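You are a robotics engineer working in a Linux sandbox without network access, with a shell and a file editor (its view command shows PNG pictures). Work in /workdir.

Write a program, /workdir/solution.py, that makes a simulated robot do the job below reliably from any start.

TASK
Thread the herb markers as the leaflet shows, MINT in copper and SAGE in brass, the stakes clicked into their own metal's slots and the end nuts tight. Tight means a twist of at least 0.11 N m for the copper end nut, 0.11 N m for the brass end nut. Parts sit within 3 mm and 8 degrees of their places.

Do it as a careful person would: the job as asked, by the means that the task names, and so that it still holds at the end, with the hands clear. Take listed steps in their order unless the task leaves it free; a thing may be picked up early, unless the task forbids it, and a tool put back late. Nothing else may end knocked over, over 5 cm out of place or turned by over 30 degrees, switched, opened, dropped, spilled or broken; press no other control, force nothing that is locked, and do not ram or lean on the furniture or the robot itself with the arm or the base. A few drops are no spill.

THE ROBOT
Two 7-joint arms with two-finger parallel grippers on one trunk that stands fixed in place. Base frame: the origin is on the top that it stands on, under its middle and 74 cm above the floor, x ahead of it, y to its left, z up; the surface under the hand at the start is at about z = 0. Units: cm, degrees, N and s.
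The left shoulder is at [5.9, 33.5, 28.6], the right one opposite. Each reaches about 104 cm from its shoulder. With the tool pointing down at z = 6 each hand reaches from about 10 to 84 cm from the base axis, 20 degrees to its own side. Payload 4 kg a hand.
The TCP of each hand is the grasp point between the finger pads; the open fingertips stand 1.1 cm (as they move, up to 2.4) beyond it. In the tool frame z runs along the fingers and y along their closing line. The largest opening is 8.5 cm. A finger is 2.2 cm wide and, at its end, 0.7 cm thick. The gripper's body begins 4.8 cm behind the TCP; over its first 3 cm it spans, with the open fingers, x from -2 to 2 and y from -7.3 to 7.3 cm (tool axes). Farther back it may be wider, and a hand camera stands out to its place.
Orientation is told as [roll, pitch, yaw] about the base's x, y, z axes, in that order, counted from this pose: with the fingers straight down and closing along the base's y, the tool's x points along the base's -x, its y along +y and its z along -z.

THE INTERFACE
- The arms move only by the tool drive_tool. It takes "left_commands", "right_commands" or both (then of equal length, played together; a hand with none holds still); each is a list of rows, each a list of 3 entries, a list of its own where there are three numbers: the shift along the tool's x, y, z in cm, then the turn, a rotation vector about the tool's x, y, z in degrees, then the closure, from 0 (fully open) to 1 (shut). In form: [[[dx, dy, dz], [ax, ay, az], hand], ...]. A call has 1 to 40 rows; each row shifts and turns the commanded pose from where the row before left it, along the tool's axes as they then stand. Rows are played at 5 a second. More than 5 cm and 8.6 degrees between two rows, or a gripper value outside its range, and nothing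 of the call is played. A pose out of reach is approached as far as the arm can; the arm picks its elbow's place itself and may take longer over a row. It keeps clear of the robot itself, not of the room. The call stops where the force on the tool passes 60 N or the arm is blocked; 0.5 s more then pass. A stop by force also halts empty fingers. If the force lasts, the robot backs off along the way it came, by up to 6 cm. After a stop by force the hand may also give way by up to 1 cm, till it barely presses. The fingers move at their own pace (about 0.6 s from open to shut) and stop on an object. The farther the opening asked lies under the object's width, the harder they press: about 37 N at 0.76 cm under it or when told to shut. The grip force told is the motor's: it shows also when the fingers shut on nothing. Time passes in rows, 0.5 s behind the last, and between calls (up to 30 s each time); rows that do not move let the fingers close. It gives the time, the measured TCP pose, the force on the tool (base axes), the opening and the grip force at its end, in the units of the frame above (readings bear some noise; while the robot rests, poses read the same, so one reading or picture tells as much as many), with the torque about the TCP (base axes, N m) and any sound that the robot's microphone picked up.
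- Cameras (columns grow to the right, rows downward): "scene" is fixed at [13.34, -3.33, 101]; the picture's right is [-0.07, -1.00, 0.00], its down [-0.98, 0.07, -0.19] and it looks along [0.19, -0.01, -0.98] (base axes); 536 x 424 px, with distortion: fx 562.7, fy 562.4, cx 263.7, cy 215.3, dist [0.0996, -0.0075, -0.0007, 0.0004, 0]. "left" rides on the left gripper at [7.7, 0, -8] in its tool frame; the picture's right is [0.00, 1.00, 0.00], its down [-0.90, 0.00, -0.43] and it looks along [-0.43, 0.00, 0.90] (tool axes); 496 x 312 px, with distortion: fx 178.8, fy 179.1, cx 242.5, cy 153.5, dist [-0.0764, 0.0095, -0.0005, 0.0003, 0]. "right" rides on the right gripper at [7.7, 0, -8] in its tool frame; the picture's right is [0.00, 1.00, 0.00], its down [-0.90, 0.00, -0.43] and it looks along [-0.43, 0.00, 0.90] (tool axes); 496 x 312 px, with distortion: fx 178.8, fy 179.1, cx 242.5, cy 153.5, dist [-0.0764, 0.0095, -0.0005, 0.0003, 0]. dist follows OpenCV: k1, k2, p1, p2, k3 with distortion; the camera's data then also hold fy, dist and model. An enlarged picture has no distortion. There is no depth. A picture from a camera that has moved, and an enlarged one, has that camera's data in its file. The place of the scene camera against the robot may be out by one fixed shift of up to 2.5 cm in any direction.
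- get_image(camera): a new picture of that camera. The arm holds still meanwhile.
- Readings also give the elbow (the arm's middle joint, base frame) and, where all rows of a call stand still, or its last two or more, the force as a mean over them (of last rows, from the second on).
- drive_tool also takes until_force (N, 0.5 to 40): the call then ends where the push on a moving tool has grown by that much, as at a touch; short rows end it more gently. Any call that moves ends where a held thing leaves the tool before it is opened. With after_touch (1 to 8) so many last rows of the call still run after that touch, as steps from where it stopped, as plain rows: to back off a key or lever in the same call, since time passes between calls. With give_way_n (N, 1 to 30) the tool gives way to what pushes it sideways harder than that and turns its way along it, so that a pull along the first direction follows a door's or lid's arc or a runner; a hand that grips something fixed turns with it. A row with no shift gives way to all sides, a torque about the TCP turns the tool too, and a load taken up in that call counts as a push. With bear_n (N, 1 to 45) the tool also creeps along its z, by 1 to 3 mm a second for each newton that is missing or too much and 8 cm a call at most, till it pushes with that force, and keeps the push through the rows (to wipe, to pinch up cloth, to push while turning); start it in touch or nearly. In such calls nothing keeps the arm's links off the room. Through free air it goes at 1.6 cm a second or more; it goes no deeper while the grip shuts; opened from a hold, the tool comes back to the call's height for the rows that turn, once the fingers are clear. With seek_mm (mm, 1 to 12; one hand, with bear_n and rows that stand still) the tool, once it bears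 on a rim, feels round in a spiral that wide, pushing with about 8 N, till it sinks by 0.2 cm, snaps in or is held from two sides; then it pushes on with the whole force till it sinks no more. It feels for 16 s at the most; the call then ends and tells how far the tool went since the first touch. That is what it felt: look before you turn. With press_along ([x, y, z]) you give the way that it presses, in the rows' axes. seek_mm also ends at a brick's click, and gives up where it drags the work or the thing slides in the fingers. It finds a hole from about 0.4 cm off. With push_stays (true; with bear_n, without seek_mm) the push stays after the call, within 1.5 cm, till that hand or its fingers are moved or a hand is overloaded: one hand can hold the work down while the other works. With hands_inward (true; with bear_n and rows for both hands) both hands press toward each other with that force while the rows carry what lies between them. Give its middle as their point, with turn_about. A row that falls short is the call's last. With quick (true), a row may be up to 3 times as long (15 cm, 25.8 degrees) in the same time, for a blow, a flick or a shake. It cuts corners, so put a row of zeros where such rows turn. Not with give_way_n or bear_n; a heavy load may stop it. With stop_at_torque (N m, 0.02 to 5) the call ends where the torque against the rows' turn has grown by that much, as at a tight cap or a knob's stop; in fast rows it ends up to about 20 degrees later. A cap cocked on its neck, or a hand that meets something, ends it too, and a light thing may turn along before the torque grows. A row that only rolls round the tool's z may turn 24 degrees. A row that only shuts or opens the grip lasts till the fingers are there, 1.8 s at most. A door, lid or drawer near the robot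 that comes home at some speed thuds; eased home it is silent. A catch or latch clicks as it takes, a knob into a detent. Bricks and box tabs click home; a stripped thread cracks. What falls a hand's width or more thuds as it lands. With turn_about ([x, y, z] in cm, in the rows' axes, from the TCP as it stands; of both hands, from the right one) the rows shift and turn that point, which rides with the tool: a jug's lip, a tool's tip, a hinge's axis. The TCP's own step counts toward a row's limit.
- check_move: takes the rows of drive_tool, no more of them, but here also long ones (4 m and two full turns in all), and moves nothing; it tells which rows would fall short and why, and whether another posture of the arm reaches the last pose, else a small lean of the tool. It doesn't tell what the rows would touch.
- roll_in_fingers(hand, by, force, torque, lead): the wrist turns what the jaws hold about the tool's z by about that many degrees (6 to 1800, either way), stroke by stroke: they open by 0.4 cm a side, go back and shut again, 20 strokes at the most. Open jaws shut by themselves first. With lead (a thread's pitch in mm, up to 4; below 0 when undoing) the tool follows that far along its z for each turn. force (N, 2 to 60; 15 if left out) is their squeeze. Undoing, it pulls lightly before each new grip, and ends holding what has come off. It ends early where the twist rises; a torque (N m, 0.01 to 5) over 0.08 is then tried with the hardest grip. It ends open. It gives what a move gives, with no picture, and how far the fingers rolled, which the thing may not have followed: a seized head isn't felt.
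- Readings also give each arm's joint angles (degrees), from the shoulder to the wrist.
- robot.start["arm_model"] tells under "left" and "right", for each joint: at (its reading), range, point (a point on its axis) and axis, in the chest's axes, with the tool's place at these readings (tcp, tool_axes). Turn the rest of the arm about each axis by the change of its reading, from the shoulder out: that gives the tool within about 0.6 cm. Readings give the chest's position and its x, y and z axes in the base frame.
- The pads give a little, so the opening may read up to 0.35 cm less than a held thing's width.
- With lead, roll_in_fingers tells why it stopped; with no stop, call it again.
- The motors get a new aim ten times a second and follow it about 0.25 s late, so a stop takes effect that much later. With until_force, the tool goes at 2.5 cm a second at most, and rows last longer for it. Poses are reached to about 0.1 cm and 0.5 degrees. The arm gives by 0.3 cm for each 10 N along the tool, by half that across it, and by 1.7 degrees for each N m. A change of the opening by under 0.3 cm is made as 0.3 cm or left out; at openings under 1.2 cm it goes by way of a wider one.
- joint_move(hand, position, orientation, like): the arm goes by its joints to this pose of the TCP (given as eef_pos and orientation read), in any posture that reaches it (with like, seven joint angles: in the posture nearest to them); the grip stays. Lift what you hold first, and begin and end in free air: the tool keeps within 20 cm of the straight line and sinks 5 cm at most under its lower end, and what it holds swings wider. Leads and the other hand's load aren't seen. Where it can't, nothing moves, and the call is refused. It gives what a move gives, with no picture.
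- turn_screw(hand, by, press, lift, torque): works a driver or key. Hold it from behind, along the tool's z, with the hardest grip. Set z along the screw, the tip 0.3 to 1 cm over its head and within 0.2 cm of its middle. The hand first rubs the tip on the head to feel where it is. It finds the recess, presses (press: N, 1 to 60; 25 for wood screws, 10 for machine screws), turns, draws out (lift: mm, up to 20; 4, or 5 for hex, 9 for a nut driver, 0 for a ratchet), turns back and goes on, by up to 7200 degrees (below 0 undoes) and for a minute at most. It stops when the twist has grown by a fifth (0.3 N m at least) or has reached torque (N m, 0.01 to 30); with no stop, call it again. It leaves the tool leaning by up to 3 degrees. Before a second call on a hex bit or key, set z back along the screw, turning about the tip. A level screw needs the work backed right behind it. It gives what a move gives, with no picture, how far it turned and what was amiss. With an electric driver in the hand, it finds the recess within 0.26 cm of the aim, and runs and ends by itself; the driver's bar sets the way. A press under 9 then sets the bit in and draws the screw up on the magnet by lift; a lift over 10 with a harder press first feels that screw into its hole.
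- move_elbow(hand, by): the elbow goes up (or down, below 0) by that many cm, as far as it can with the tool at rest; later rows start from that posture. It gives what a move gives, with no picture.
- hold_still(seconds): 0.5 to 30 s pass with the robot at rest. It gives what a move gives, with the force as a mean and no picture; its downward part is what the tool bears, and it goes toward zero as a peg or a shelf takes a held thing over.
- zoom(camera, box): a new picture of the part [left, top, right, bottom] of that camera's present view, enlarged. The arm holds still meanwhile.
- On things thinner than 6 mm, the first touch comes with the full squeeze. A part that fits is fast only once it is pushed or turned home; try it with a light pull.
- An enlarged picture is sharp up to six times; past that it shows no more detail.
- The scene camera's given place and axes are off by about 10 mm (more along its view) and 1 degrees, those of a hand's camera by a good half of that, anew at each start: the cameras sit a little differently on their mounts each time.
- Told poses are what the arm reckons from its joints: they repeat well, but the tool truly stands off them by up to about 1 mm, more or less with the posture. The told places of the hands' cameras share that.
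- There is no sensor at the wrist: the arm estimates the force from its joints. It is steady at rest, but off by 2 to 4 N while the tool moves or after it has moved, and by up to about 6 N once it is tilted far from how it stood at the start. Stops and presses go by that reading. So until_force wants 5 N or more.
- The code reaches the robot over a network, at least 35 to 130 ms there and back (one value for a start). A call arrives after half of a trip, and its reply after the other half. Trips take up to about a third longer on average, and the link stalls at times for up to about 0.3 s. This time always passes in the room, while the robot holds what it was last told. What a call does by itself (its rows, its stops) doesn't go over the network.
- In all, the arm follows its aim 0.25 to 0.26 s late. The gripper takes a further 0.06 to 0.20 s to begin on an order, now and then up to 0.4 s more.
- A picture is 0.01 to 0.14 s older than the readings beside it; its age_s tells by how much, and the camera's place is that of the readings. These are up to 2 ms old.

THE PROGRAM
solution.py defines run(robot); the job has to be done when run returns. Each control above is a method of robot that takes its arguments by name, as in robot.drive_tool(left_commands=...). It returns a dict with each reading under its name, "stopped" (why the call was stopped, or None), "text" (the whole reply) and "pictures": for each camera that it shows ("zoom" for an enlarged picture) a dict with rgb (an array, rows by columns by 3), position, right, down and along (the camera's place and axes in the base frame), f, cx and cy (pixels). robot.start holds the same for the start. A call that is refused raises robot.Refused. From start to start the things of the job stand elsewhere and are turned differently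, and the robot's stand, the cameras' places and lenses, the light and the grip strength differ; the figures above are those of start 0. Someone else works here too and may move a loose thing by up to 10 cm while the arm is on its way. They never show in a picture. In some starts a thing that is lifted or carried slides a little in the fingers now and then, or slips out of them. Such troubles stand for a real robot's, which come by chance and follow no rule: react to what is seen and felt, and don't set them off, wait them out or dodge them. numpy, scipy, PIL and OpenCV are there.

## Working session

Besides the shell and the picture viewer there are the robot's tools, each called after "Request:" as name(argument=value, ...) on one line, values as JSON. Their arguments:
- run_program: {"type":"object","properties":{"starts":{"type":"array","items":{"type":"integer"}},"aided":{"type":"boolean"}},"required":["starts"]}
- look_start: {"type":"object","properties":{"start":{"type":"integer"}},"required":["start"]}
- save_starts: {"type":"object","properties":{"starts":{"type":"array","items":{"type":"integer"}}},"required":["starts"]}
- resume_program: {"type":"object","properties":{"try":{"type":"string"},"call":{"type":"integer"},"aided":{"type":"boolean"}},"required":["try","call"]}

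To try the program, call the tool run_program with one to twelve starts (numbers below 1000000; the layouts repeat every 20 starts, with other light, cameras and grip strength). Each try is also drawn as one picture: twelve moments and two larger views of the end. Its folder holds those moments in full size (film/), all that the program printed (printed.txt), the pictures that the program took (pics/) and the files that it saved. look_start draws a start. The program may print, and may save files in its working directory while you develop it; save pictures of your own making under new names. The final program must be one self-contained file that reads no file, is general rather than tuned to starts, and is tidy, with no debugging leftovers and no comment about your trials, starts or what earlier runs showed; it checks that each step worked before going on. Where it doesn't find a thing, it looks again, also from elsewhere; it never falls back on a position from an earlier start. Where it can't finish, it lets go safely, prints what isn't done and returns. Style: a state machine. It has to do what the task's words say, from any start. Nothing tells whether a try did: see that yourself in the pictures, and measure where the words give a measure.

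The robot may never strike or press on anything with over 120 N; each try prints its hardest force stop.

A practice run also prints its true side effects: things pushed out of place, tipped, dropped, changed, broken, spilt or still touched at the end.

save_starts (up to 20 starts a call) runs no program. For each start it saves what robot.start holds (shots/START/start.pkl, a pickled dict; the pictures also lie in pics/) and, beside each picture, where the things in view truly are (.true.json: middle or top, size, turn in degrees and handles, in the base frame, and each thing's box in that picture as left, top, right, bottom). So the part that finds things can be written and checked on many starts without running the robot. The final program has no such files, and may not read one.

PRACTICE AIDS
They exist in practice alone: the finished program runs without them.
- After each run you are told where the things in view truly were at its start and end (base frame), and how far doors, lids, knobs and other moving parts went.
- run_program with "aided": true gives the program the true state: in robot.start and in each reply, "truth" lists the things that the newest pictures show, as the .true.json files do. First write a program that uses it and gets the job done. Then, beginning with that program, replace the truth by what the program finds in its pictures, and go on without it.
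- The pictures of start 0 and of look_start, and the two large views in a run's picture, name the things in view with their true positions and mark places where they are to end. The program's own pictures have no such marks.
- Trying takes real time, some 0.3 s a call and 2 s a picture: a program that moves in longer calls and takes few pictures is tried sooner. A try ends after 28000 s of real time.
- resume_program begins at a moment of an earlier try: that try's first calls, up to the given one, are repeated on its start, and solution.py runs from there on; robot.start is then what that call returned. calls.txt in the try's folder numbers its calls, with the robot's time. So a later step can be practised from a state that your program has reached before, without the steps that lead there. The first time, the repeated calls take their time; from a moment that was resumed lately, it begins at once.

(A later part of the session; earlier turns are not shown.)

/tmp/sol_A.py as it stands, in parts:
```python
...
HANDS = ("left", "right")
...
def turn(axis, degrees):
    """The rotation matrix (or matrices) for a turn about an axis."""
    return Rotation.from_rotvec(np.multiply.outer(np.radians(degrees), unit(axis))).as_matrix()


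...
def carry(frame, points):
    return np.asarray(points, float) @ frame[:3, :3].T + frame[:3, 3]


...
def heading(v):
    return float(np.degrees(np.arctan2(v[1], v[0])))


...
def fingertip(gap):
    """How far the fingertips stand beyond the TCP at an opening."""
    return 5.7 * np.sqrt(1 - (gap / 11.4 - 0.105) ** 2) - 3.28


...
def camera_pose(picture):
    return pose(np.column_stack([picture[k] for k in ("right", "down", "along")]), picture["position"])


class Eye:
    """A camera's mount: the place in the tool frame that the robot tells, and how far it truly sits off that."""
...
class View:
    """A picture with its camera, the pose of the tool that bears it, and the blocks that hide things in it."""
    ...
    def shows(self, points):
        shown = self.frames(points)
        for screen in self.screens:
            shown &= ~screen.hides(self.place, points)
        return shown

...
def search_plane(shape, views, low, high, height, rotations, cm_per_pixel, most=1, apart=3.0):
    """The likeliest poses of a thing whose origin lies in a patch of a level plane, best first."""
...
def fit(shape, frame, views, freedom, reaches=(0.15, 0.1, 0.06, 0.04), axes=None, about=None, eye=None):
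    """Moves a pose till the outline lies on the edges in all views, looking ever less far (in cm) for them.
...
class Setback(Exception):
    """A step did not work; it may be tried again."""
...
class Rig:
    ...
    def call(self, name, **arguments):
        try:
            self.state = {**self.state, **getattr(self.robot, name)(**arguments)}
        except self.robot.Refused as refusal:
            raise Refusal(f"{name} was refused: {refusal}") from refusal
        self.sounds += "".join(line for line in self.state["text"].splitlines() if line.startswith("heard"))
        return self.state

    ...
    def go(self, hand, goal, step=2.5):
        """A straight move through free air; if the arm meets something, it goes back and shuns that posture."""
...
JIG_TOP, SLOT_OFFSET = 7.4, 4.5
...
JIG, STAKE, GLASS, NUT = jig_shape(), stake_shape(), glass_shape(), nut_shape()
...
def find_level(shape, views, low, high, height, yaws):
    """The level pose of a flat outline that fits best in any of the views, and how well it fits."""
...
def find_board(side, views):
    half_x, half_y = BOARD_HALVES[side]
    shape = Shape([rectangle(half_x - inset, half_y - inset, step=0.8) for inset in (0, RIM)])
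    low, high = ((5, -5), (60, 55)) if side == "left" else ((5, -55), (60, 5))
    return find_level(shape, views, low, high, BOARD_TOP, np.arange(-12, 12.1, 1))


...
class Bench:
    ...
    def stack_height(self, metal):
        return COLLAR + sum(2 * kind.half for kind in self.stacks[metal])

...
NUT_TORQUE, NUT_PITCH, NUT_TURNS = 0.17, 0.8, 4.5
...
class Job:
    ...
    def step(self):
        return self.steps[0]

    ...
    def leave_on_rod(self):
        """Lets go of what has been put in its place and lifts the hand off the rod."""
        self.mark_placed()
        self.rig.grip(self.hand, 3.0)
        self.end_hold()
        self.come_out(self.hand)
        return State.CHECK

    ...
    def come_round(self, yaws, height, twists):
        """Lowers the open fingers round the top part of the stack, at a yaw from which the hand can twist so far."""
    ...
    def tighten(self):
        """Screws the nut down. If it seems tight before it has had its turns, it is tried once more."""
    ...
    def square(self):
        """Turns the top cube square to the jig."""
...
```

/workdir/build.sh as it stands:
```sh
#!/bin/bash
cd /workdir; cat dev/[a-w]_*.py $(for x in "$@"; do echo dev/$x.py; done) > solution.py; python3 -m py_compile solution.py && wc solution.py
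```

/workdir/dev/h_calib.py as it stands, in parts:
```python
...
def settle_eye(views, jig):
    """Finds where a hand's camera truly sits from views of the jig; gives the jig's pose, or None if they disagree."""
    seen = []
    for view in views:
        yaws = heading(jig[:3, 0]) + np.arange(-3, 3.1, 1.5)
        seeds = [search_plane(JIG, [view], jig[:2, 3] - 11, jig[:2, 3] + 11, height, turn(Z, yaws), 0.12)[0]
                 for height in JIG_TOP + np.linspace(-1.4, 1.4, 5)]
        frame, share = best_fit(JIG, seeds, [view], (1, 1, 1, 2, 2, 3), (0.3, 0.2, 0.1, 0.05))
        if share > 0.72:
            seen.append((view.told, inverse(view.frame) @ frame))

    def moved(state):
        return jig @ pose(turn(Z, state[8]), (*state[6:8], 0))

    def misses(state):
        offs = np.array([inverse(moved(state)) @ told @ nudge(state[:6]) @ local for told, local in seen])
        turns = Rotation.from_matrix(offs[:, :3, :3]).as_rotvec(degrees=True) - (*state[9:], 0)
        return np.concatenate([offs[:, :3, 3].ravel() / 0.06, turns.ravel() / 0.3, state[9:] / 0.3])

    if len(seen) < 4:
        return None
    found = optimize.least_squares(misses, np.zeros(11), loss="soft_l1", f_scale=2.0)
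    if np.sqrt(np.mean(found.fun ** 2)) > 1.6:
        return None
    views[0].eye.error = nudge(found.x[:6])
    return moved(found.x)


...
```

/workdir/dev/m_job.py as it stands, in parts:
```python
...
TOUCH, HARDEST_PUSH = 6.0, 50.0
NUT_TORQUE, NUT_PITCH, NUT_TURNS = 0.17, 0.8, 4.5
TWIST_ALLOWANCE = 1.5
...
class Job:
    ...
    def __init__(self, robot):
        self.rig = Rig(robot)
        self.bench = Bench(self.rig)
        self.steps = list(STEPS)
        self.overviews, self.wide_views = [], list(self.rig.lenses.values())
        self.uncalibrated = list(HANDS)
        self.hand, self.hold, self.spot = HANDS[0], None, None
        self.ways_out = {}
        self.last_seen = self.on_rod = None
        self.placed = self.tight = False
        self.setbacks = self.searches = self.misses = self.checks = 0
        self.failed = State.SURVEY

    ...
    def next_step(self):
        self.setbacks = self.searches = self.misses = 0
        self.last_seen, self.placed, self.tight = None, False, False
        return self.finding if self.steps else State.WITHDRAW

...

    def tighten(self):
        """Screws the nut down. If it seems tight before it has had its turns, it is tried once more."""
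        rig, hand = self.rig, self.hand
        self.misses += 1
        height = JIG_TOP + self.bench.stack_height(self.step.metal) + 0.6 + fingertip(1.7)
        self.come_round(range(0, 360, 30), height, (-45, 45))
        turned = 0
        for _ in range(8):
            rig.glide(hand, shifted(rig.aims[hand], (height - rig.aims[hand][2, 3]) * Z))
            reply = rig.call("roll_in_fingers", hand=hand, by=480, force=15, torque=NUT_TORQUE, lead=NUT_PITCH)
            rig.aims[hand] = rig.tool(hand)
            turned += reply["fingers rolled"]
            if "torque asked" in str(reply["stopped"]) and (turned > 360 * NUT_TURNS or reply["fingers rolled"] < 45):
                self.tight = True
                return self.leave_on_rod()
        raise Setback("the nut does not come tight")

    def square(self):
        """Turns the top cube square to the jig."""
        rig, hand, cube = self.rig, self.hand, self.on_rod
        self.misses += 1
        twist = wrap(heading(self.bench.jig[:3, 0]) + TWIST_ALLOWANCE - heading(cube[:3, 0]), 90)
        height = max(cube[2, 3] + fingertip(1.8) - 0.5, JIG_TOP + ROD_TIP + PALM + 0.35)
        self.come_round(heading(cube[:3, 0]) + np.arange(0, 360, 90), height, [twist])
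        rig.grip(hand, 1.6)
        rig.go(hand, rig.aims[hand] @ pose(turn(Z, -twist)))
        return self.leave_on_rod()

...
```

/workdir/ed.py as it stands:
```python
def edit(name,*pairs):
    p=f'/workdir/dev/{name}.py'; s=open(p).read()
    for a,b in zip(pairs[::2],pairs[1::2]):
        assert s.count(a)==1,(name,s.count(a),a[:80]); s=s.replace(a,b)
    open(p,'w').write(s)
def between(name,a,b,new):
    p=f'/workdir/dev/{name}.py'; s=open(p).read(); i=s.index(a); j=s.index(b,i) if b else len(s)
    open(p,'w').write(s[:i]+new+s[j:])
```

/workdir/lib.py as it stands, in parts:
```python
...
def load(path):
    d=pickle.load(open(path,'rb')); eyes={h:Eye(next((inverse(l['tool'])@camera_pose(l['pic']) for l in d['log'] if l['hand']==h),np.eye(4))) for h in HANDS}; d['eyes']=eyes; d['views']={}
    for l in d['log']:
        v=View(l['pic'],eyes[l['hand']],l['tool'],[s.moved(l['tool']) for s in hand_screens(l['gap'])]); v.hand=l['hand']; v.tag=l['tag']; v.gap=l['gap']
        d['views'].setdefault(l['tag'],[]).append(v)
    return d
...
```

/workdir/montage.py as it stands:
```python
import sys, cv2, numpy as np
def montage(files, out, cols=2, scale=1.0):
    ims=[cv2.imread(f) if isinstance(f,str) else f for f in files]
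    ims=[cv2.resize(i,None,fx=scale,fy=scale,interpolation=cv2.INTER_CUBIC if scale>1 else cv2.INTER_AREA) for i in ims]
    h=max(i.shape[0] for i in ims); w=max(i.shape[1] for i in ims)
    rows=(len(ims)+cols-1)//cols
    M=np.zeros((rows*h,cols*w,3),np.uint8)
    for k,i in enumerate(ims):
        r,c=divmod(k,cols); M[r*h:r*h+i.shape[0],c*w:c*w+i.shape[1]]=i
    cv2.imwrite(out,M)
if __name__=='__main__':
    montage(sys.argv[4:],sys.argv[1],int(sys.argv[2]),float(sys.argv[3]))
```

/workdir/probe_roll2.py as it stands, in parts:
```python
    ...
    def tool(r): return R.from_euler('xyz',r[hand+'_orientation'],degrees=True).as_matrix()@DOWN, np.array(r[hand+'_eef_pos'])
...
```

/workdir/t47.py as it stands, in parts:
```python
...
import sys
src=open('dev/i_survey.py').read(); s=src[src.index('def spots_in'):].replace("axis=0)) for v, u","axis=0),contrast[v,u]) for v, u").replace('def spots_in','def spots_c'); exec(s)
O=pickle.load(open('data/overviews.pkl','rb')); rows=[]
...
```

```bash
cd /workdir; cp -r dev /tmp/dev_ctx12a; python3 - <<'E'
from ed import *
between('m_job','    def tighten(self):','    def square(self):','''    def tighten(self):
        """Screws the nut down, centring the hand anew for each stroke. If it seems tight early, it is tried again."""
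        rig, hand = self.rig, self.hand
        self.misses += 1
        height = JIG_TOP + self.bench.stack_height(self.step.metal) + 0.6 + fingertip(1.7)
        self.come_round(range(0, 360, 30), height, (-NUT_STROKE / 2, -NUT_STROKE))
        centred, stuck = rig.aims[hand], False
        for _ in range(2 * NUT_TURN // NUT_STROKE):
            reply = rig.call("roll_in_fingers", hand=hand, by=NUT_STROKE, force=15, torque=NUT_TORQUE, lead=NUT_PITCH)
            rig.aims[hand] = rig.tool(hand)
            self.turned += reply["fingers rolled"]
            was_stuck, stuck = stuck, "torque asked" in str(reply["stopped"])
            if stuck and (was_stuck or self.turned > NUT_TURN):
                self.tight = True
                return self.leave_on_rod()
            rig.go(hand, centred)
        raise Setback("the nut does not come tight")

''')
edit('m_job','NUT_TORQUE, NUT_PITCH, NUT_TURNS = 0.17, 0.8, 4.5','NUT_TORQUE, NUT_PITCH, NUT_TURN, NUT_STROKE = 0.17, 0.8, 1600, 90',
 'self.setbacks = self.searches = self.misses = self.checks = 0','self.setbacks = self.searches = self.misses = self.checks = self.turned = 0',
 '        self.setbacks = self.searches = self.misses = 0\n        self.last_seen','        self.setbacks = self.searches = self.misses = self.turned = 0\n        self.last_seen')
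E
python3 montage.py v/m.png 2 1.0 runs/031_start18/pics/{004,009,014,018,023}_zoom.png runs/031_start18/pics/000_scene.png
```

```text
(no output)
```

View /workdir/v/m.png

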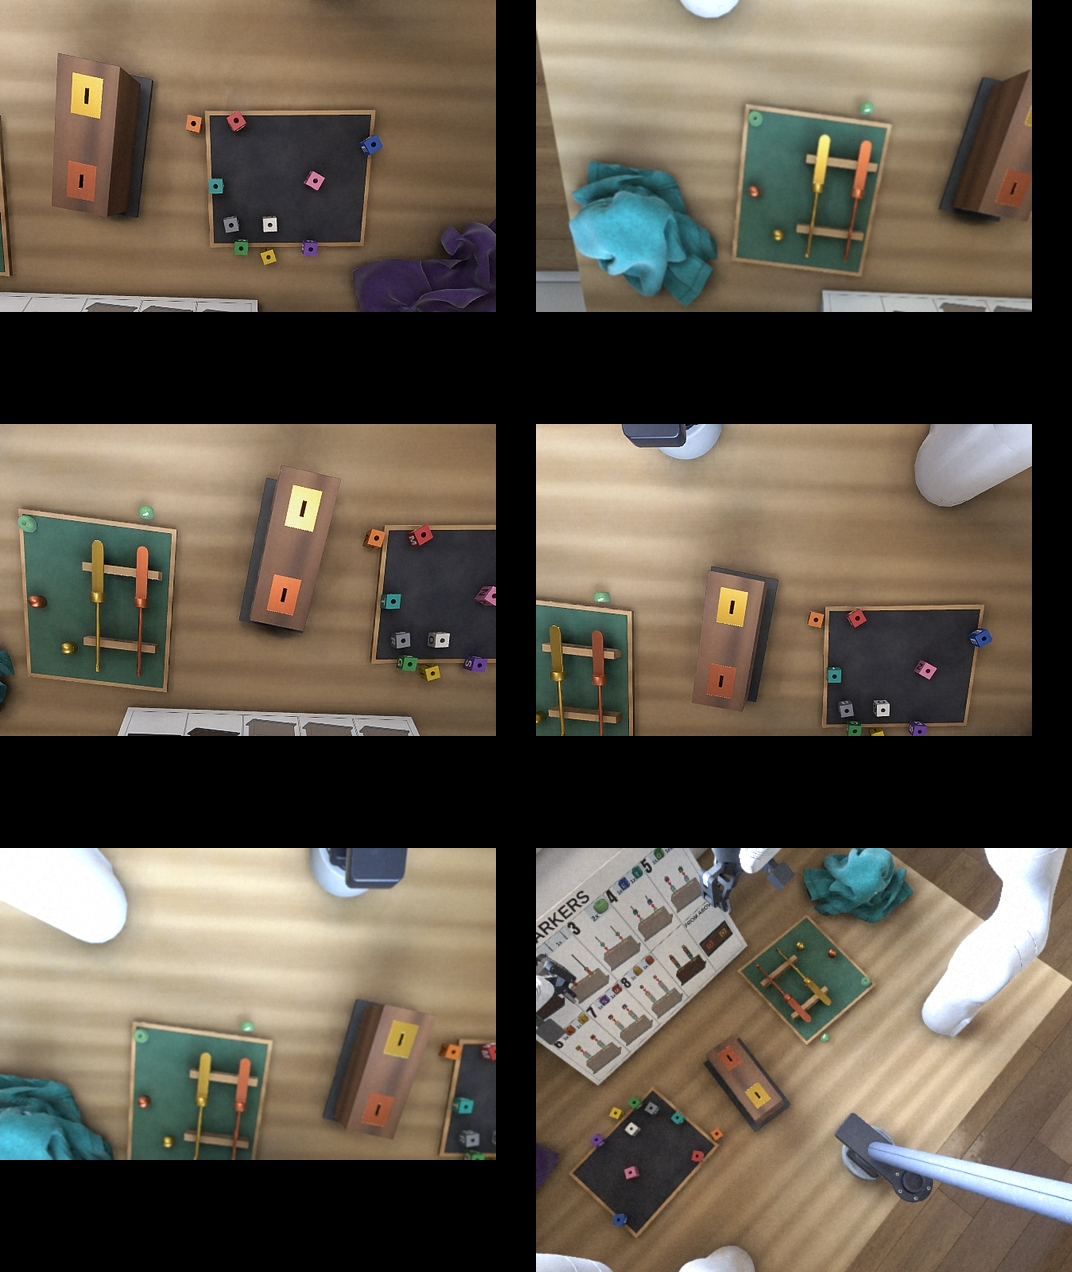

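```bash
cd /workdir; cat dev/d_view.py dev/e_fit.py; cat runs/031_start18/pics/004_zoom.json; cat runs/031_start18/pics/005_left.json
```

```text
# ---------------------------------------------------------------- pictures

def camera_pose(picture):
    return pose(np.column_stack([picture[k] for k in ("right", "down", "along")]), picture["position"])


class Eye:
    """A camera's mount: the place in the tool frame that the robot tells, and how far it truly sits off that."""

    def __init__(self, mount=np.eye(4)):
        self.mount, self.error = mount, np.eye(4)


class View:
    """A picture with its camera, the pose of the tool that bears it, and the blocks that hide things in it."""

    def __init__(self, picture, eye, tool, screens=()):
        self.rgb = np.asarray(picture["rgb"], np.float32)
        self.smooth = cv2.GaussianBlur(self.rgb, (0, 0), 0.8)
        self.size = np.array(self.rgb.shape[1::-1])
        self.focal = np.array([picture["f"], picture.get("fy", picture["f"])], float)
        self.centre = np.array([picture["cx"], picture["cy"]], float)
        self.lens = np.array(picture.get("dist", np.zeros(5)), float)
        self.eye, self.tool, self.told, self.screens = eye, tool, tool @ eye.mount, list(screens)

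    @property
    def frame(self):
        return self.told @ self.eye.error

    @property
    def place(self):
        return self.frame[:3, 3]

    def pixels(self, local):
        """Where points given in the camera's own axes fall in the picture."""
        flat = local[..., :2] / np.maximum(local[..., 2:], 1e-3)
        if self.lens.any():
            k1, k2, p1, p2, k3 = self.lens
            x, y = flat[..., 0], flat[..., 1]
            r2 = x * x + y * y
            flat = flat * (1 + r2 * (k1 + r2 * (k2 + r2 * k3)))[..., None] + np.stack(
                [2 * p1 * x * y + p2 * (r2 + 2 * x * x), p1 * (r2 + 2 * y * y) + 2 * p2 * x * y], axis=-1)
        return flat * self.focal + self.centre

    def project(self, points):
        return self.pixels(carry(inverse(self.frame), points))

    def scale(self, point):
        """Pixels to a cm at a point."""
        return self.focal[0] / max(carry(inverse(self.frame), point)[2], 1.0)

    def frames(self, points):
        at = self.project(points)
        return ((at >= 1) & (at <= self.size - 2)).all(axis=-1)

    def shows(self, points):
        shown = self.frames(points)
        for screen in self.screens:
            shown &= ~screen.hides(self.place, points)
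        return shown

    def colours(self, points, image=None):
        return sample(self.smooth if image is None else image, self.project(points))


def sample(image, at):
    """The image's values at an array of pixel places."""
    rows = np.clip(at, -1e4, 1e4).astype(np.float32).reshape(-1, at.shape[-2], 2)
    values = cv2.remap(image, rows, None, cv2.INTER_LINEAR, borderMode=cv2.BORDER_REPLICATE)
    return values.reshape(at.shape[:-1] + image.shape[2:])


def from_above(view, low, high, height, cm_per_pixel):
    """The same picture as the camera would have taken it looking straight down on a patch of a level plane."""
    xs, ys = np.arange(high[0], low[0], -cm_per_pixel), np.arange(high[1], low[1], -cm_per_pixel)
    plane = grid(xs, ys, [height]).reshape(len(xs), len(ys), 3)
    blur = 0.45 * cm_per_pixel * view.scale(plane.mean(axis=(0, 1)))
    source = cv2.GaussianBlur(view.rgb, (0, 0), blur) if blur > 0.5 else view.rgb
    x, y, z = view.place
    picture = {"rgb": view.colours(plane, source), "f": (z - height) / cm_per_pixel,
               "cx": (high[1] - y) / cm_per_pixel, "cy": (high[0] - x) / cm_per_pixel}
    out = View(picture, Eye(), pose(np.column_stack([-Y, -X, -Z]), view.place))
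    out.plane, out.seen = plane, view.shows(plane)
    return out


def shrunk(view, point, half, cm_per_pixel):
    """A small square picture round a point, taken as if the camera faced it."""
    count = int(half / cm_per_pixel)
    far = np.linalg.norm(point - view.place)
    axes = swing(view.frame[:3, 2], point - view.place) @ view.frame[:3, :3]
    steps = np.arange(-count, count + 1) * cm_per_pixel
    plane = (point + grid(steps, steps) @ axes[:, 1::-1].T).reshape(len(steps), len(steps), 3)
    blur = 0.45 * cm_per_pixel * view.scale(point)
    source = cv2.GaussianBlur(view.rgb, (0, 0), blur) if blur > 0.5 else view.rgb
    picture = {"rgb": view.colours(plane, source), "f": far / cm_per_pixel, "cx": count, "cy": count}
    out = View(picture, Eye(), pose(axes, view.place), view.screens)
    out.seen = view.frames(plane)
    return out


# ---------------------------------------------------------------- fitting outlines to pictures

def crease(a, b, face, other=None, step=0.2):
    """Rows of point, direction and the two faces' normals along a straight edge."""
    a, b = np.array(a, float), np.array(b, float)
    count = max(int(np.linalg.norm(b - a) / step), 1)
    points = a + np.outer((np.arange(count) + 0.7) / (count + 0.4), b - a)
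    return np.hstack([points, np.tile([*unit(b - a), *face, *(face if other is None else other)], (count, 1))])


def rectangle(half_x, half_y, z=0.0, middle=(0, 0), step=0.2):
    corners = np.array([(1, 1, 0), (-1, 1, 0), (-1, -1, 0), (1, -1, 0)]) * (half_x, half_y, 0) + (*middle, z)
    return np.vstack([crease(corners[i - 1], corners[i], Z, step=step) for i in range(4)])


def ring(radius, z, face, other=None, count=20):
    """A round edge about the z axis; the faces' normals are given as outward and upward parts."""
    out = turn(Z, (np.arange(count) + 0.5) * 360 / count) @ X
    normals = [out * n[0] + Z * n[1] for n in (face, face if other is None else other)]
    return np.hstack([out * radius + Z * z, np.cross(Z, out), *normals])


def lathe(profile, count=28):
    """Points and normals of the smooth skin that a profile of radius and height sweeps about z, foot first."""
    profile = np.array(profile, float)
    slope = unit(np.gradient(profile, axis=0))
    out = (turn(Z, np.linspace(0, 360, count + 1)) @ X)[None]
    points = out * profile[:, None, :1] + Z * profile[:, None, 1:]
    return np.concatenate([points, out * slope[:, None, 1:] - Z * slope[:, None, :1]], axis=-1)


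class Shape:
    """The edges and smooth skins of a thing, and the blocks of it that may hide them."""

    def __init__(self, edges, skins=(), screens=()):
        self.edges, self.skins, self.screens = np.vstack(edges), skins, screens

    def outline(self, eye):
        """The points and directions of the lines that show from a place in the thing's own axes."""
        e = self.edges
        rays = unit(eye - e[:, :3])
        rows = [e[np.maximum((rays * e[:, 6:9]).sum(axis=1), (rays * e[:, 9:]).sum(axis=1)) > 0.12, :6]]
        for skin in self.skins:
            facing = ((eye - skin[..., :3]) * skin[..., 3:]).sum(axis=-1)
            for a, b in ((np.s_[:-1], np.s_[1:]), (np.s_[:, :-1], np.s_[:, 1:])):
                cross = facing[a] * facing[b] < 0
                share = (facing[a][cross] / (facing[a][cross] - facing[b][cross]))[:, None]
                limb = skin[a][cross] * (1 - share) + skin[b][cross] * share
                rows.append(np.hstack([limb[:, :3], unit(np.cross(limb[:, 3:], eye - limb[:, :3]))]))
        rows = np.vstack(rows)
        for screen in self.screens:
            rows = rows[~screen.hides(eye, rows[:, :3])]
        return rows[:, :3], rows[:, 3:]

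    def drawn(self, frame, view):
        """The outline's points that the view shows, with their pixels and their normals in the picture."""
        points, along = self.outline(carry(inverse(frame), view.place))
        shown = view.shows(carry(frame, points))
        points, along = points[shown], along[shown]
        at = view.project(carry(frame, points))
        tangents = unit(view.project(carry(frame, points + 0.01 * along)) - at)
        return points, at, tangents[:, ::-1] * (1, -1)


BINS = 12


def edge_maps(view):
    """For each direction, how clearly an edge crosses it at each pixel, from 0 to 1."""
    image = cv2.GaussianBlur(view.rgb, (0, 0), 0.7)
    dx, dy = (cv2.Sobel(image, cv2.CV_32F, *order) / 8 for order in ((1, 0), (0, 1)))
    xx, yy, xy = (dx * dx).sum(axis=2), (dy * dy).sum(axis=2), (dx * dy).sum(axis=2)
    total = xx + yy + 1e-6
    faint = 2.5 * np.sqrt(np.median(total)) + 0.04 * cv2.GaussianBlur(image.max(axis=2), (0, 0), 3) + 0.5
    seen = ndimage.binary_erosion(view.seen, iterations=2)
    clear = total / (total + faint ** 2) * seen
    angles = np.arange(BINS) * np.pi / BINS
    return np.stack([clear * (((c * c * xx + 2 * c * s * xy + s * s * yy) / total) ** 3 - 0.25)
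                     for c, s in zip(np.cos(angles), np.sin(angles))]).astype(np.float32) / 0.75


def bins_of(normals):
    return np.round(np.arctan2(normals[:, 1], normals[:, 0]) * BINS / np.pi).astype(int) % BINS


def search_plane(shape, views, low, high, height, rotations, cm_per_pixel, most=1, apart=3.0):
    """The likeliest poses of a thing whose origin lies in a patch of a level plane, best first."""
    scores = 0
    for view in views:
        above = from_above(view, low, high, height, cm_per_pixel)
        (columns, rows), (u0, v0) = above.size, above.size // 2
        maps = np.pad(edge_maps(above), ((0, 0), (v0, v0), (u0, u0)))
        layers = np.zeros((len(rotations), rows, columns), np.float32)
        for rotation, layer in zip(rotations, layers):
            _, at, normals = shape.drawn(pose(rotation, above.plane[v0, u0]), above)
            for (u, v), k in zip(np.round(at).astype(int), bins_of(normals)):
                layer += maps[k, v:v + rows, u:u + columns] / len(at)
        scores = scores + layers
    found = []
    for _ in range(most):
        k, v, u = np.unravel_index(scores.argmax(), scores.shape)
        found.append(pose(rotations[k], above.plane[v, u]))
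        near = np.linalg.norm(above.plane - above.plane[v, u], axis=-1) < apart
        for rotation, layer in zip(rotations, scores):
            if np.trace(rotation.T @ rotations[k]) > 2.96:
                layer[near] = -1
    return found


def search_steps(shape, frames, view, steps, pivot, size=2.4, cm_per_pixel=0.04):
    """The best pose that one of the steps along a pivot's axes (a shift, then a turn) makes of one of the frames."""
    turns = pivot[:3, :3] @ Rotation.from_rotvec(steps[:, 3:], degrees=True).as_matrix()
    places, shown = carry(pivot, steps[:, :3]), shape.drawn(frames[0], view)[0]
    small = shrunk(view, carry(frames[0], shown.mean(axis=0) if len(shown) else np.zeros(3)), size, cm_per_pixel)
    maps = edge_maps(small)
    scores = np.tile(-0.02 * (steps ** 2 / np.maximum(steps ** 2, 1e-9).max(axis=0)).sum(axis=1), (len(frames), 1))
    for frame, row in zip(frames, scores):
        points, _, normals = shape.drawn(frame, small)
        for point, k in zip(carry(inverse(pivot) @ frame, points), bins_of(normals)):
            u, v = np.clip(np.round(small.project(places + turns @ point)), 0, small.size - 1).astype(int).T
            row += maps[k, v, u] / len(points)
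    k, best = np.unravel_index(scores.argmax(), scores.shape)
    return pose(turns[best], places[best]) @ inverse(pivot) @ frames[k]


def edges_near(shape, frame, view, reach):
    """For each outline point, the edge in the picture within so many pixels across it."""
    points, at, normals = shape.drawn(frame, view)
    if not len(points):
        return points, normals, np.zeros(0), np.zeros(0), np.zeros(0)
    steps = np.arange(-np.ceil(reach) - 2, np.ceil(reach) + 2.1, 0.5)
    lines = at[:, None] + steps[:, None] * normals[:, None]
    beside = (normals[:, ::-1] * (1, -1))[:, None] * np.clip(0.035 * view.scale(frame[:3, 3]), 1, 3)
    profile = sum(sample(view.smooth, lines + k * beside) for k in (-1, -0.5, 0, 0.5, 1)) / 5
    slope, steps = np.linalg.norm(profile[:, 4:] - profile[:, :-4], axis=-1) / 2, steps[2:-2]
    peaks = (slope[:, 1:-1] >= slope[:, :-2]) & (slope[:, 1:-1] > slope[:, 2:])
    faint = 1.5 + 0.02 * profile.max(axis=-1).mean(axis=1)
    merit = peaks * np.sqrt(slope[:, 1:-1]) * np.exp(-(steps[1:-1] / reach) ** 2)
    rows, k = np.arange(len(points)), merit.argmax(axis=1) + 1
    before, top, after = slope[rows, k - 1], slope[rows, k], slope[rows, k + 1]
    offsets = steps[k] + 0.25 * (before - after) / np.minimum(before - 2 * top + after, -1e-6)
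    clear = top ** 2 / (top ** 2 + faint ** 2) * peaks.any(axis=1)
    return points, normals, (at * normals).sum(axis=1) + offsets, clear, offsets


def fit(shape, frame, views, freedom, reaches=(0.15, 0.1, 0.06, 0.04), axes=None, about=None, eye=None):
    """Moves a pose till the outline lies on the edges in all views, looking ever less far (in cm) for them.

    Freedom is how far it may be off along the axes and about a point (its own, if none are given).
    With an eye, that camera's error is found as well. Gives the pose and the share of the outline that fits.
    """
    pivot = pose(frame[:3, :3] if axes is None else axes, frame[:3, 3] if about is None else about)
    own, first_error = inverse(pivot) @ frame, np.eye(4) if eye is None else eye.error
    spread = np.concatenate([freedom, [0.8, 0.8, 0.8, 1, 1, 1] if eye else []])
    spread = spread * np.resize([1, 1, 1] + [np.pi / 180] * 3, len(spread))
    state = np.zeros(len(spread))

    def placed(values):
        if eye:
            eye.error = first_error @ nudge(values[6:])
        return pivot @ nudge(values[:6]) @ own

    for reach in reaches:
        pixels = [max(reach * view.scale(frame[:3, 3]), 2.0) for view in views]
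        found = [edges_near(shape, placed(state), view, px) for view, px in zip(views, pixels)]
        trust = np.concatenate([f[3] * min(1.0, 40 / max(len(f[3]), 1)) for f in found])
        widths = np.concatenate([np.full(len(f[3]), px / 3) for f, px in zip(found, pixels)])

        def misses(values):
            at = placed(values)
            return np.concatenate([(view.project(carry(at, points)) * normals).sum(axis=1) - edges
                                   for view, (points, normals, edges, *_) in zip(views, found)])

        slopes = np.column_stack([(misses(state + 1e-4 * e) - misses(state)) / 1e-4 for e in np.eye(len(state))])
        for _ in range(4):
            miss = misses(state)
            weighted = slopes.T * trust / (1 + (miss / widths) ** 2) ** 2 / widths ** 2
            state = state - np.linalg.solve(weighted @ slopes + np.diag(spread ** -2.0),
                                            weighted @ miss + state / spread ** 2)
    frame = placed(state)
    return frame, float(np.mean([agreement(shape, frame, view) for view in views]))


def best_fit(shape, seeds, *arguments, **options):
    return max((fit(shape, seed, *arguments, **options) for seed in seeds), key=lambda pair: pair[1])


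def agreement(shape, frame, view, within=0.025):
    """The share of the outline that has an edge on it."""
    pixels = max(within * view.scale(frame[:3, 3]), 1.0)
    clear, offsets = edges_near(shape, frame, view, 2.5 * pixels)[3:]
    return float((clear * np.exp(-(offsets / pixels) ** 2 / 2)).sum() / max(len(clear), 8))
{"position": [29.85, 22.92, 44.87], "right": [-0.0016, 1.0, 0.0021], "down": [0.9686, 0.0011, 0.2485], "along": [0.2485, 0.0024, -0.9686], "f": 304.2, "cx": 248.2, "cy": 250.5, "age_s": 0.029}{"position": [29.86, 22.92, 44.87], "right": [-0.0017, 1.0, 0.0022], "down": [0.9687, 0.0011, 0.2481], "along": [0.2481, 0.0026, -0.9687], "f": 178.8, "cx": 242.5, "cy": 153.5, "fy": 179.1, "dist": [-0.0764, 0.0095, -0.0005, 0.0003, 0], "model": "radial", "age_s": 0.032}
```

```bash
cd /workdir; cat > t80.py <<'E'
from lib import *
import json,sys
def pview(path):
    p=json.load(open(path[:-4]+'.json')); p['rgb']=cv2.imread(path)[...,::-1]
    return View(p,Eye(),camera_pose(p))
if __name__=='__main__':
  for run in sorted(glob.glob('runs/03[01]_*')):
    zs=sorted(glob.glob(run+'/pics/*_zoom.png'))[:5 if run.endswith('18') else 3]; out=[]
    for z in zs:
        v=pview(z)
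        guess = search_plane(JIG, [v], (8,-35), (60,35), JIG_TOP, turn(Z, np.arange(0,180,3)), 0.17)[0]
        row=[]
        for free,reaches in (((1, 1, 0.4, 0.01, 0.01, 3), (0.3, 0.2, 0.2)),((1, 1, 1, 1, 1, 3), (0.3, 0.2, 0.2))):
            f,s=fit(JIG,guess,[v],free,reaches); row+=[s*v.shows(carry(f,JIG.edges[:,:3])).mean()]
        out.append(f'{guess[:2,3]} {heading(guess[:3,0]):4.0f} z{f[2,3]:.1f} {np.array(row)}')
    print(run[5:],' | '.join(out))
E
python3 t80.py
```

```text
030_start10 [29.06 -1.21]    6 z7.8 [0.88 0.88] | [29.91 -1.72]    6 z7.7 [0.9  0.91] | [28.89 -1.04]    6 z7.7 [0.91 0.91]
030_start11 [31.27 -0.02]  168 z8.4 [0.81 0.84] | [30.76  0.15]  165 z7.0 [0.9  0.91] | [31.27  0.49]  165 z8.3 [0.95 0.95]
030_start12 [31.61  8.65]    0 z7.2 [0.92 0.92] | [ 34.33 -16.51]    0 z8.0 [0.39 0.43] | [31.44  8.65]    0 z7.6 [0.88 0.88]
030_start13 [27.87  0.15]   12 z6.5 [0.93 0.94] | [26.34 -0.53]    9 z6.7 [0.9  0.91] | [27.53 -0.53]   12 z6.1 [0.93 0.94]
030_start14 [28.04  3.72]   33 z7.5 [0.94 0.94] | [29.06  3.89]   33 z7.1 [0.68 0.69] | [28.04  3.72]   33 z7.4 [0.84 0.84]
031_start15 [32.63 -2.57]   39 z7.3 [0.3 0.3] | [33.99 -8.69]   39 z6.4 [0.95 0.96] | [34.33 -8.01]   39 z7.2 [0.9 0.9]
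031_start16 [23.79  3.21]  174 z7.6 [0.84 0.84] | [23.62  2.87]  174 z7.7 [0.66 0.66] | [23.79  3.21]  174 z7.8 [0.89 0.89]
031_start17 [38.07 -4.1 ]   63 z7.8 [0.66 0.65] | [38.92 -3.93]   63 z7.1 [0.95 0.96] | [38.24 -3.93]   63 z7.6 [0.92 0.92]
031_start18 [26.    3.89]  168 z9.5 [0.48 0.92] | [27.87  0.49]  168 z7.7 [0.45 0.47] | [26.    5.25]  168 z9.4 [0.6  0.91] | [26.34  4.74]  168 z9.3 [0.6  0.88] | [27.36  5.59]  168 z7.8 [0.82 0.83]
031_start19 [44.36 11.71]   87 z7.5 [0.42 0.42] | [ 28.72 -11.41]    6 z7.5 [0.92 0.92] | [ 28.38 -11.92]    6 z7.8 [0.9  0.91]
```

```bash
cd /workdir; python3 - <<'E'
from ed import *
edit('i_survey','(1, 1, 0.4, 0.01, 0.01, 3)','(1, 1, 1.2, 0.01, 0.01, 3)')
edit('h_calib','np.linspace(-1.4, 1.4, 5)','np.linspace(-2.1, 2.1, 7)')
E
cat > t81.py <<'E'
from t80 import *
for run in sorted(glob.glob('runs/03[01]_*')):
    vs=[pview(z) for z in sorted(glob.glob(run+'/pics/*_zoom.png'))[:3]]
    j,s=find_level(JIG, vs, (8, -35), (60, 35), JIG_TOP, np.arange(0, 180, 3))
    print(run[5:],j[:2,3],round(heading(j[:3,0])),round(s,2),[(f[:2,3],round(heading(f[:3,0]),1),round(s,2)) for f,s in (find_board(h,vs) for h in HANDS)])
E
python3 t81.py; python3 plainpics.py 2>&1 | tail -3; cat plainpics.py endpics.py
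```

```text
030_start10 [28.92 -1.  ] 7 0.91 [(array([31.31, 18.44]), 0.4, np.float64(0.91)), (array([ 32.45, -32.9 ]), 4.1, np.float64(0.94))]
030_start11 [31.24  0.49] 166 0.95 [(array([31.89, 28.3 ]), 2.2, np.float64(0.91)), (array([ 31.62, -19.56]), 1.3, np.float64(0.96))]
030_start12 [31.53  8.62] 1 0.92 [(array([32.21, 28.89]), 0.3, np.float64(0.95)), (array([ 33.34, -19.78]), 0.3, np.float64(0.91))]
030_start13 [27.51 -0.53] 11 0.94 [(array([31.44, 23.07]), 6.6, np.float64(0.77)), (array([ 30.25, -24.72]), 0.1, np.float64(0.86))]
030_start14 [28.13  3.77] 33 0.94 [(array([31.4 , 28.28]), 0.2, np.float64(0.95)), (array([ 31.93, -19.77]), 0.3, np.float64(0.92))]
031_start15 [34.16 -8.27] 39 0.96 [(array([32.19, 18.6 ]), 0.0, np.float64(0.92)), (array([ 32.15, -31.  ]), -0.5, np.float64(0.9))]
031_start16 [23.86  3.23] 173 0.89 [(array([21.84, 28.99]), 0.2, np.float64(0.86)), (array([ 22.77, -19.53]), 2.4, np.float64(0.94))]
031_start17 [39.09 -3.68] 64 0.95 [(array([36.74, 22.98]), -0.7, np.float64(0.93)), (array([ 37.44, -25.55]), -0.7, np.float64(0.87))]
031_start18 [26.39  4.93] 169 0.92 [(array([30.84, 28.31]), 0.5, np.float64(0.71)), (array([ 33.01, -19.75]), -7.5, np.float64(0.95))]
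031_start19 [ 28.78 -11.55] 5 0.92 [(array([26.64, 13.86]), 0.4, np.float64(0.96)), (array([ 27.89, -34.64]), -0.9, np.float64(0.92))]
    Z=zooms(sys.argv[1]); sheet([(n,Z[int(n)]) for n in sys.argv[4:]],int(sys.argv[2]),float(sys.argv[3]))
            ~~~~~~~~^^^
IndexError: list index out of range
# helper for plain runs: zoom pictures by call number
import sys,glob,re,json,cv2,numpy as np
def calls(run): return [(int(l.split()[0]),float(l.split()[1]),l.split()[3]) for l in open(f'/workdir/runs/{run}/calls.txt') if re.match(r'\d+ [\d.]+ s \w+',l)]
def zooms(run):
    fs=sorted(glob.glob(f'/workdir/runs/{run}/pics/*_zoom.png'),key=lambda f:int(f.split('/')[-1].split('_')[0]))
    ns=[n for n,t,c in calls(run) if c=='zoom']
    return dict(zip(ns[-len(fs):],fs))
def sheet(items,cols,scale):
    ims=[]
    for tag,f in items:
        im=cv2.resize(cv2.imread(f),None,fx=scale,fy=scale,interpolation=cv2.INTER_AREA); cv2.putText(im,str(tag),(4,18),0,.6,(0,255,255),2); ims.append(im)
    while len(ims)%cols: ims.append(ims[0]*0)
    cv2.imwrite('/workdir/v/m.png',np.vstack([np.hstack(ims[i:i+cols]) for i in range(0,len(ims),cols)]))
if __name__=='__main__':
    Z=zooms(sys.argv[1]); sheet([(n,Z[int(n)]) for n in sys.argv[4:]],int(sys.argv[2]),float(sys.argv[3]))
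# endpics.py NNN [starts] : per try, close-ups of each cube just after threading, taken from the pictures alone
import sys,glob,re,json,cv2,numpy as np
runs=sorted(glob.glob(f'/workdir/runs/{sys.argv[1]}_start*'),key=lambda p:int(re.search(r'start(\d+)',p)[1]))
if sys.argv[2:]: runs=[p for p in runs if p.split('start')[1] in sys.argv[2:]]
ims=[]
for p in runs:
    fs=sorted(glob.glob(p+'/pics/*_zoom.png'),key=lambda f:int(f.split('/')[-1].split('_')[0]))
    im=cv2.imread(fs[-2]); cv2.putText(im,p.split('start')[1],(4,22),0,.7,(0,255,255),2); ims.append(im)
while len(ims)%3: ims.append(ims[0]*0)
cv2.imwrite('/workdir/v/m.png',np.vstack([np.hstack(ims[i:i+3]) for i in range(0,len(ims),3)]))
```

```bash
cd /workdir; free -g; nproc; ./build.sh; cp solution.py /tmp/sol_B.py; awk 'length>120' solution.py | wc -l; ./build.sh x_log
```

```text
               total        used        free      shared  buff/cache   available
Mem:               3           0           3           0           0           3
Swap:              0           0           0
2
  2466  15074 124117 solution.py
0
  2583  15737 133069 solution.py
```

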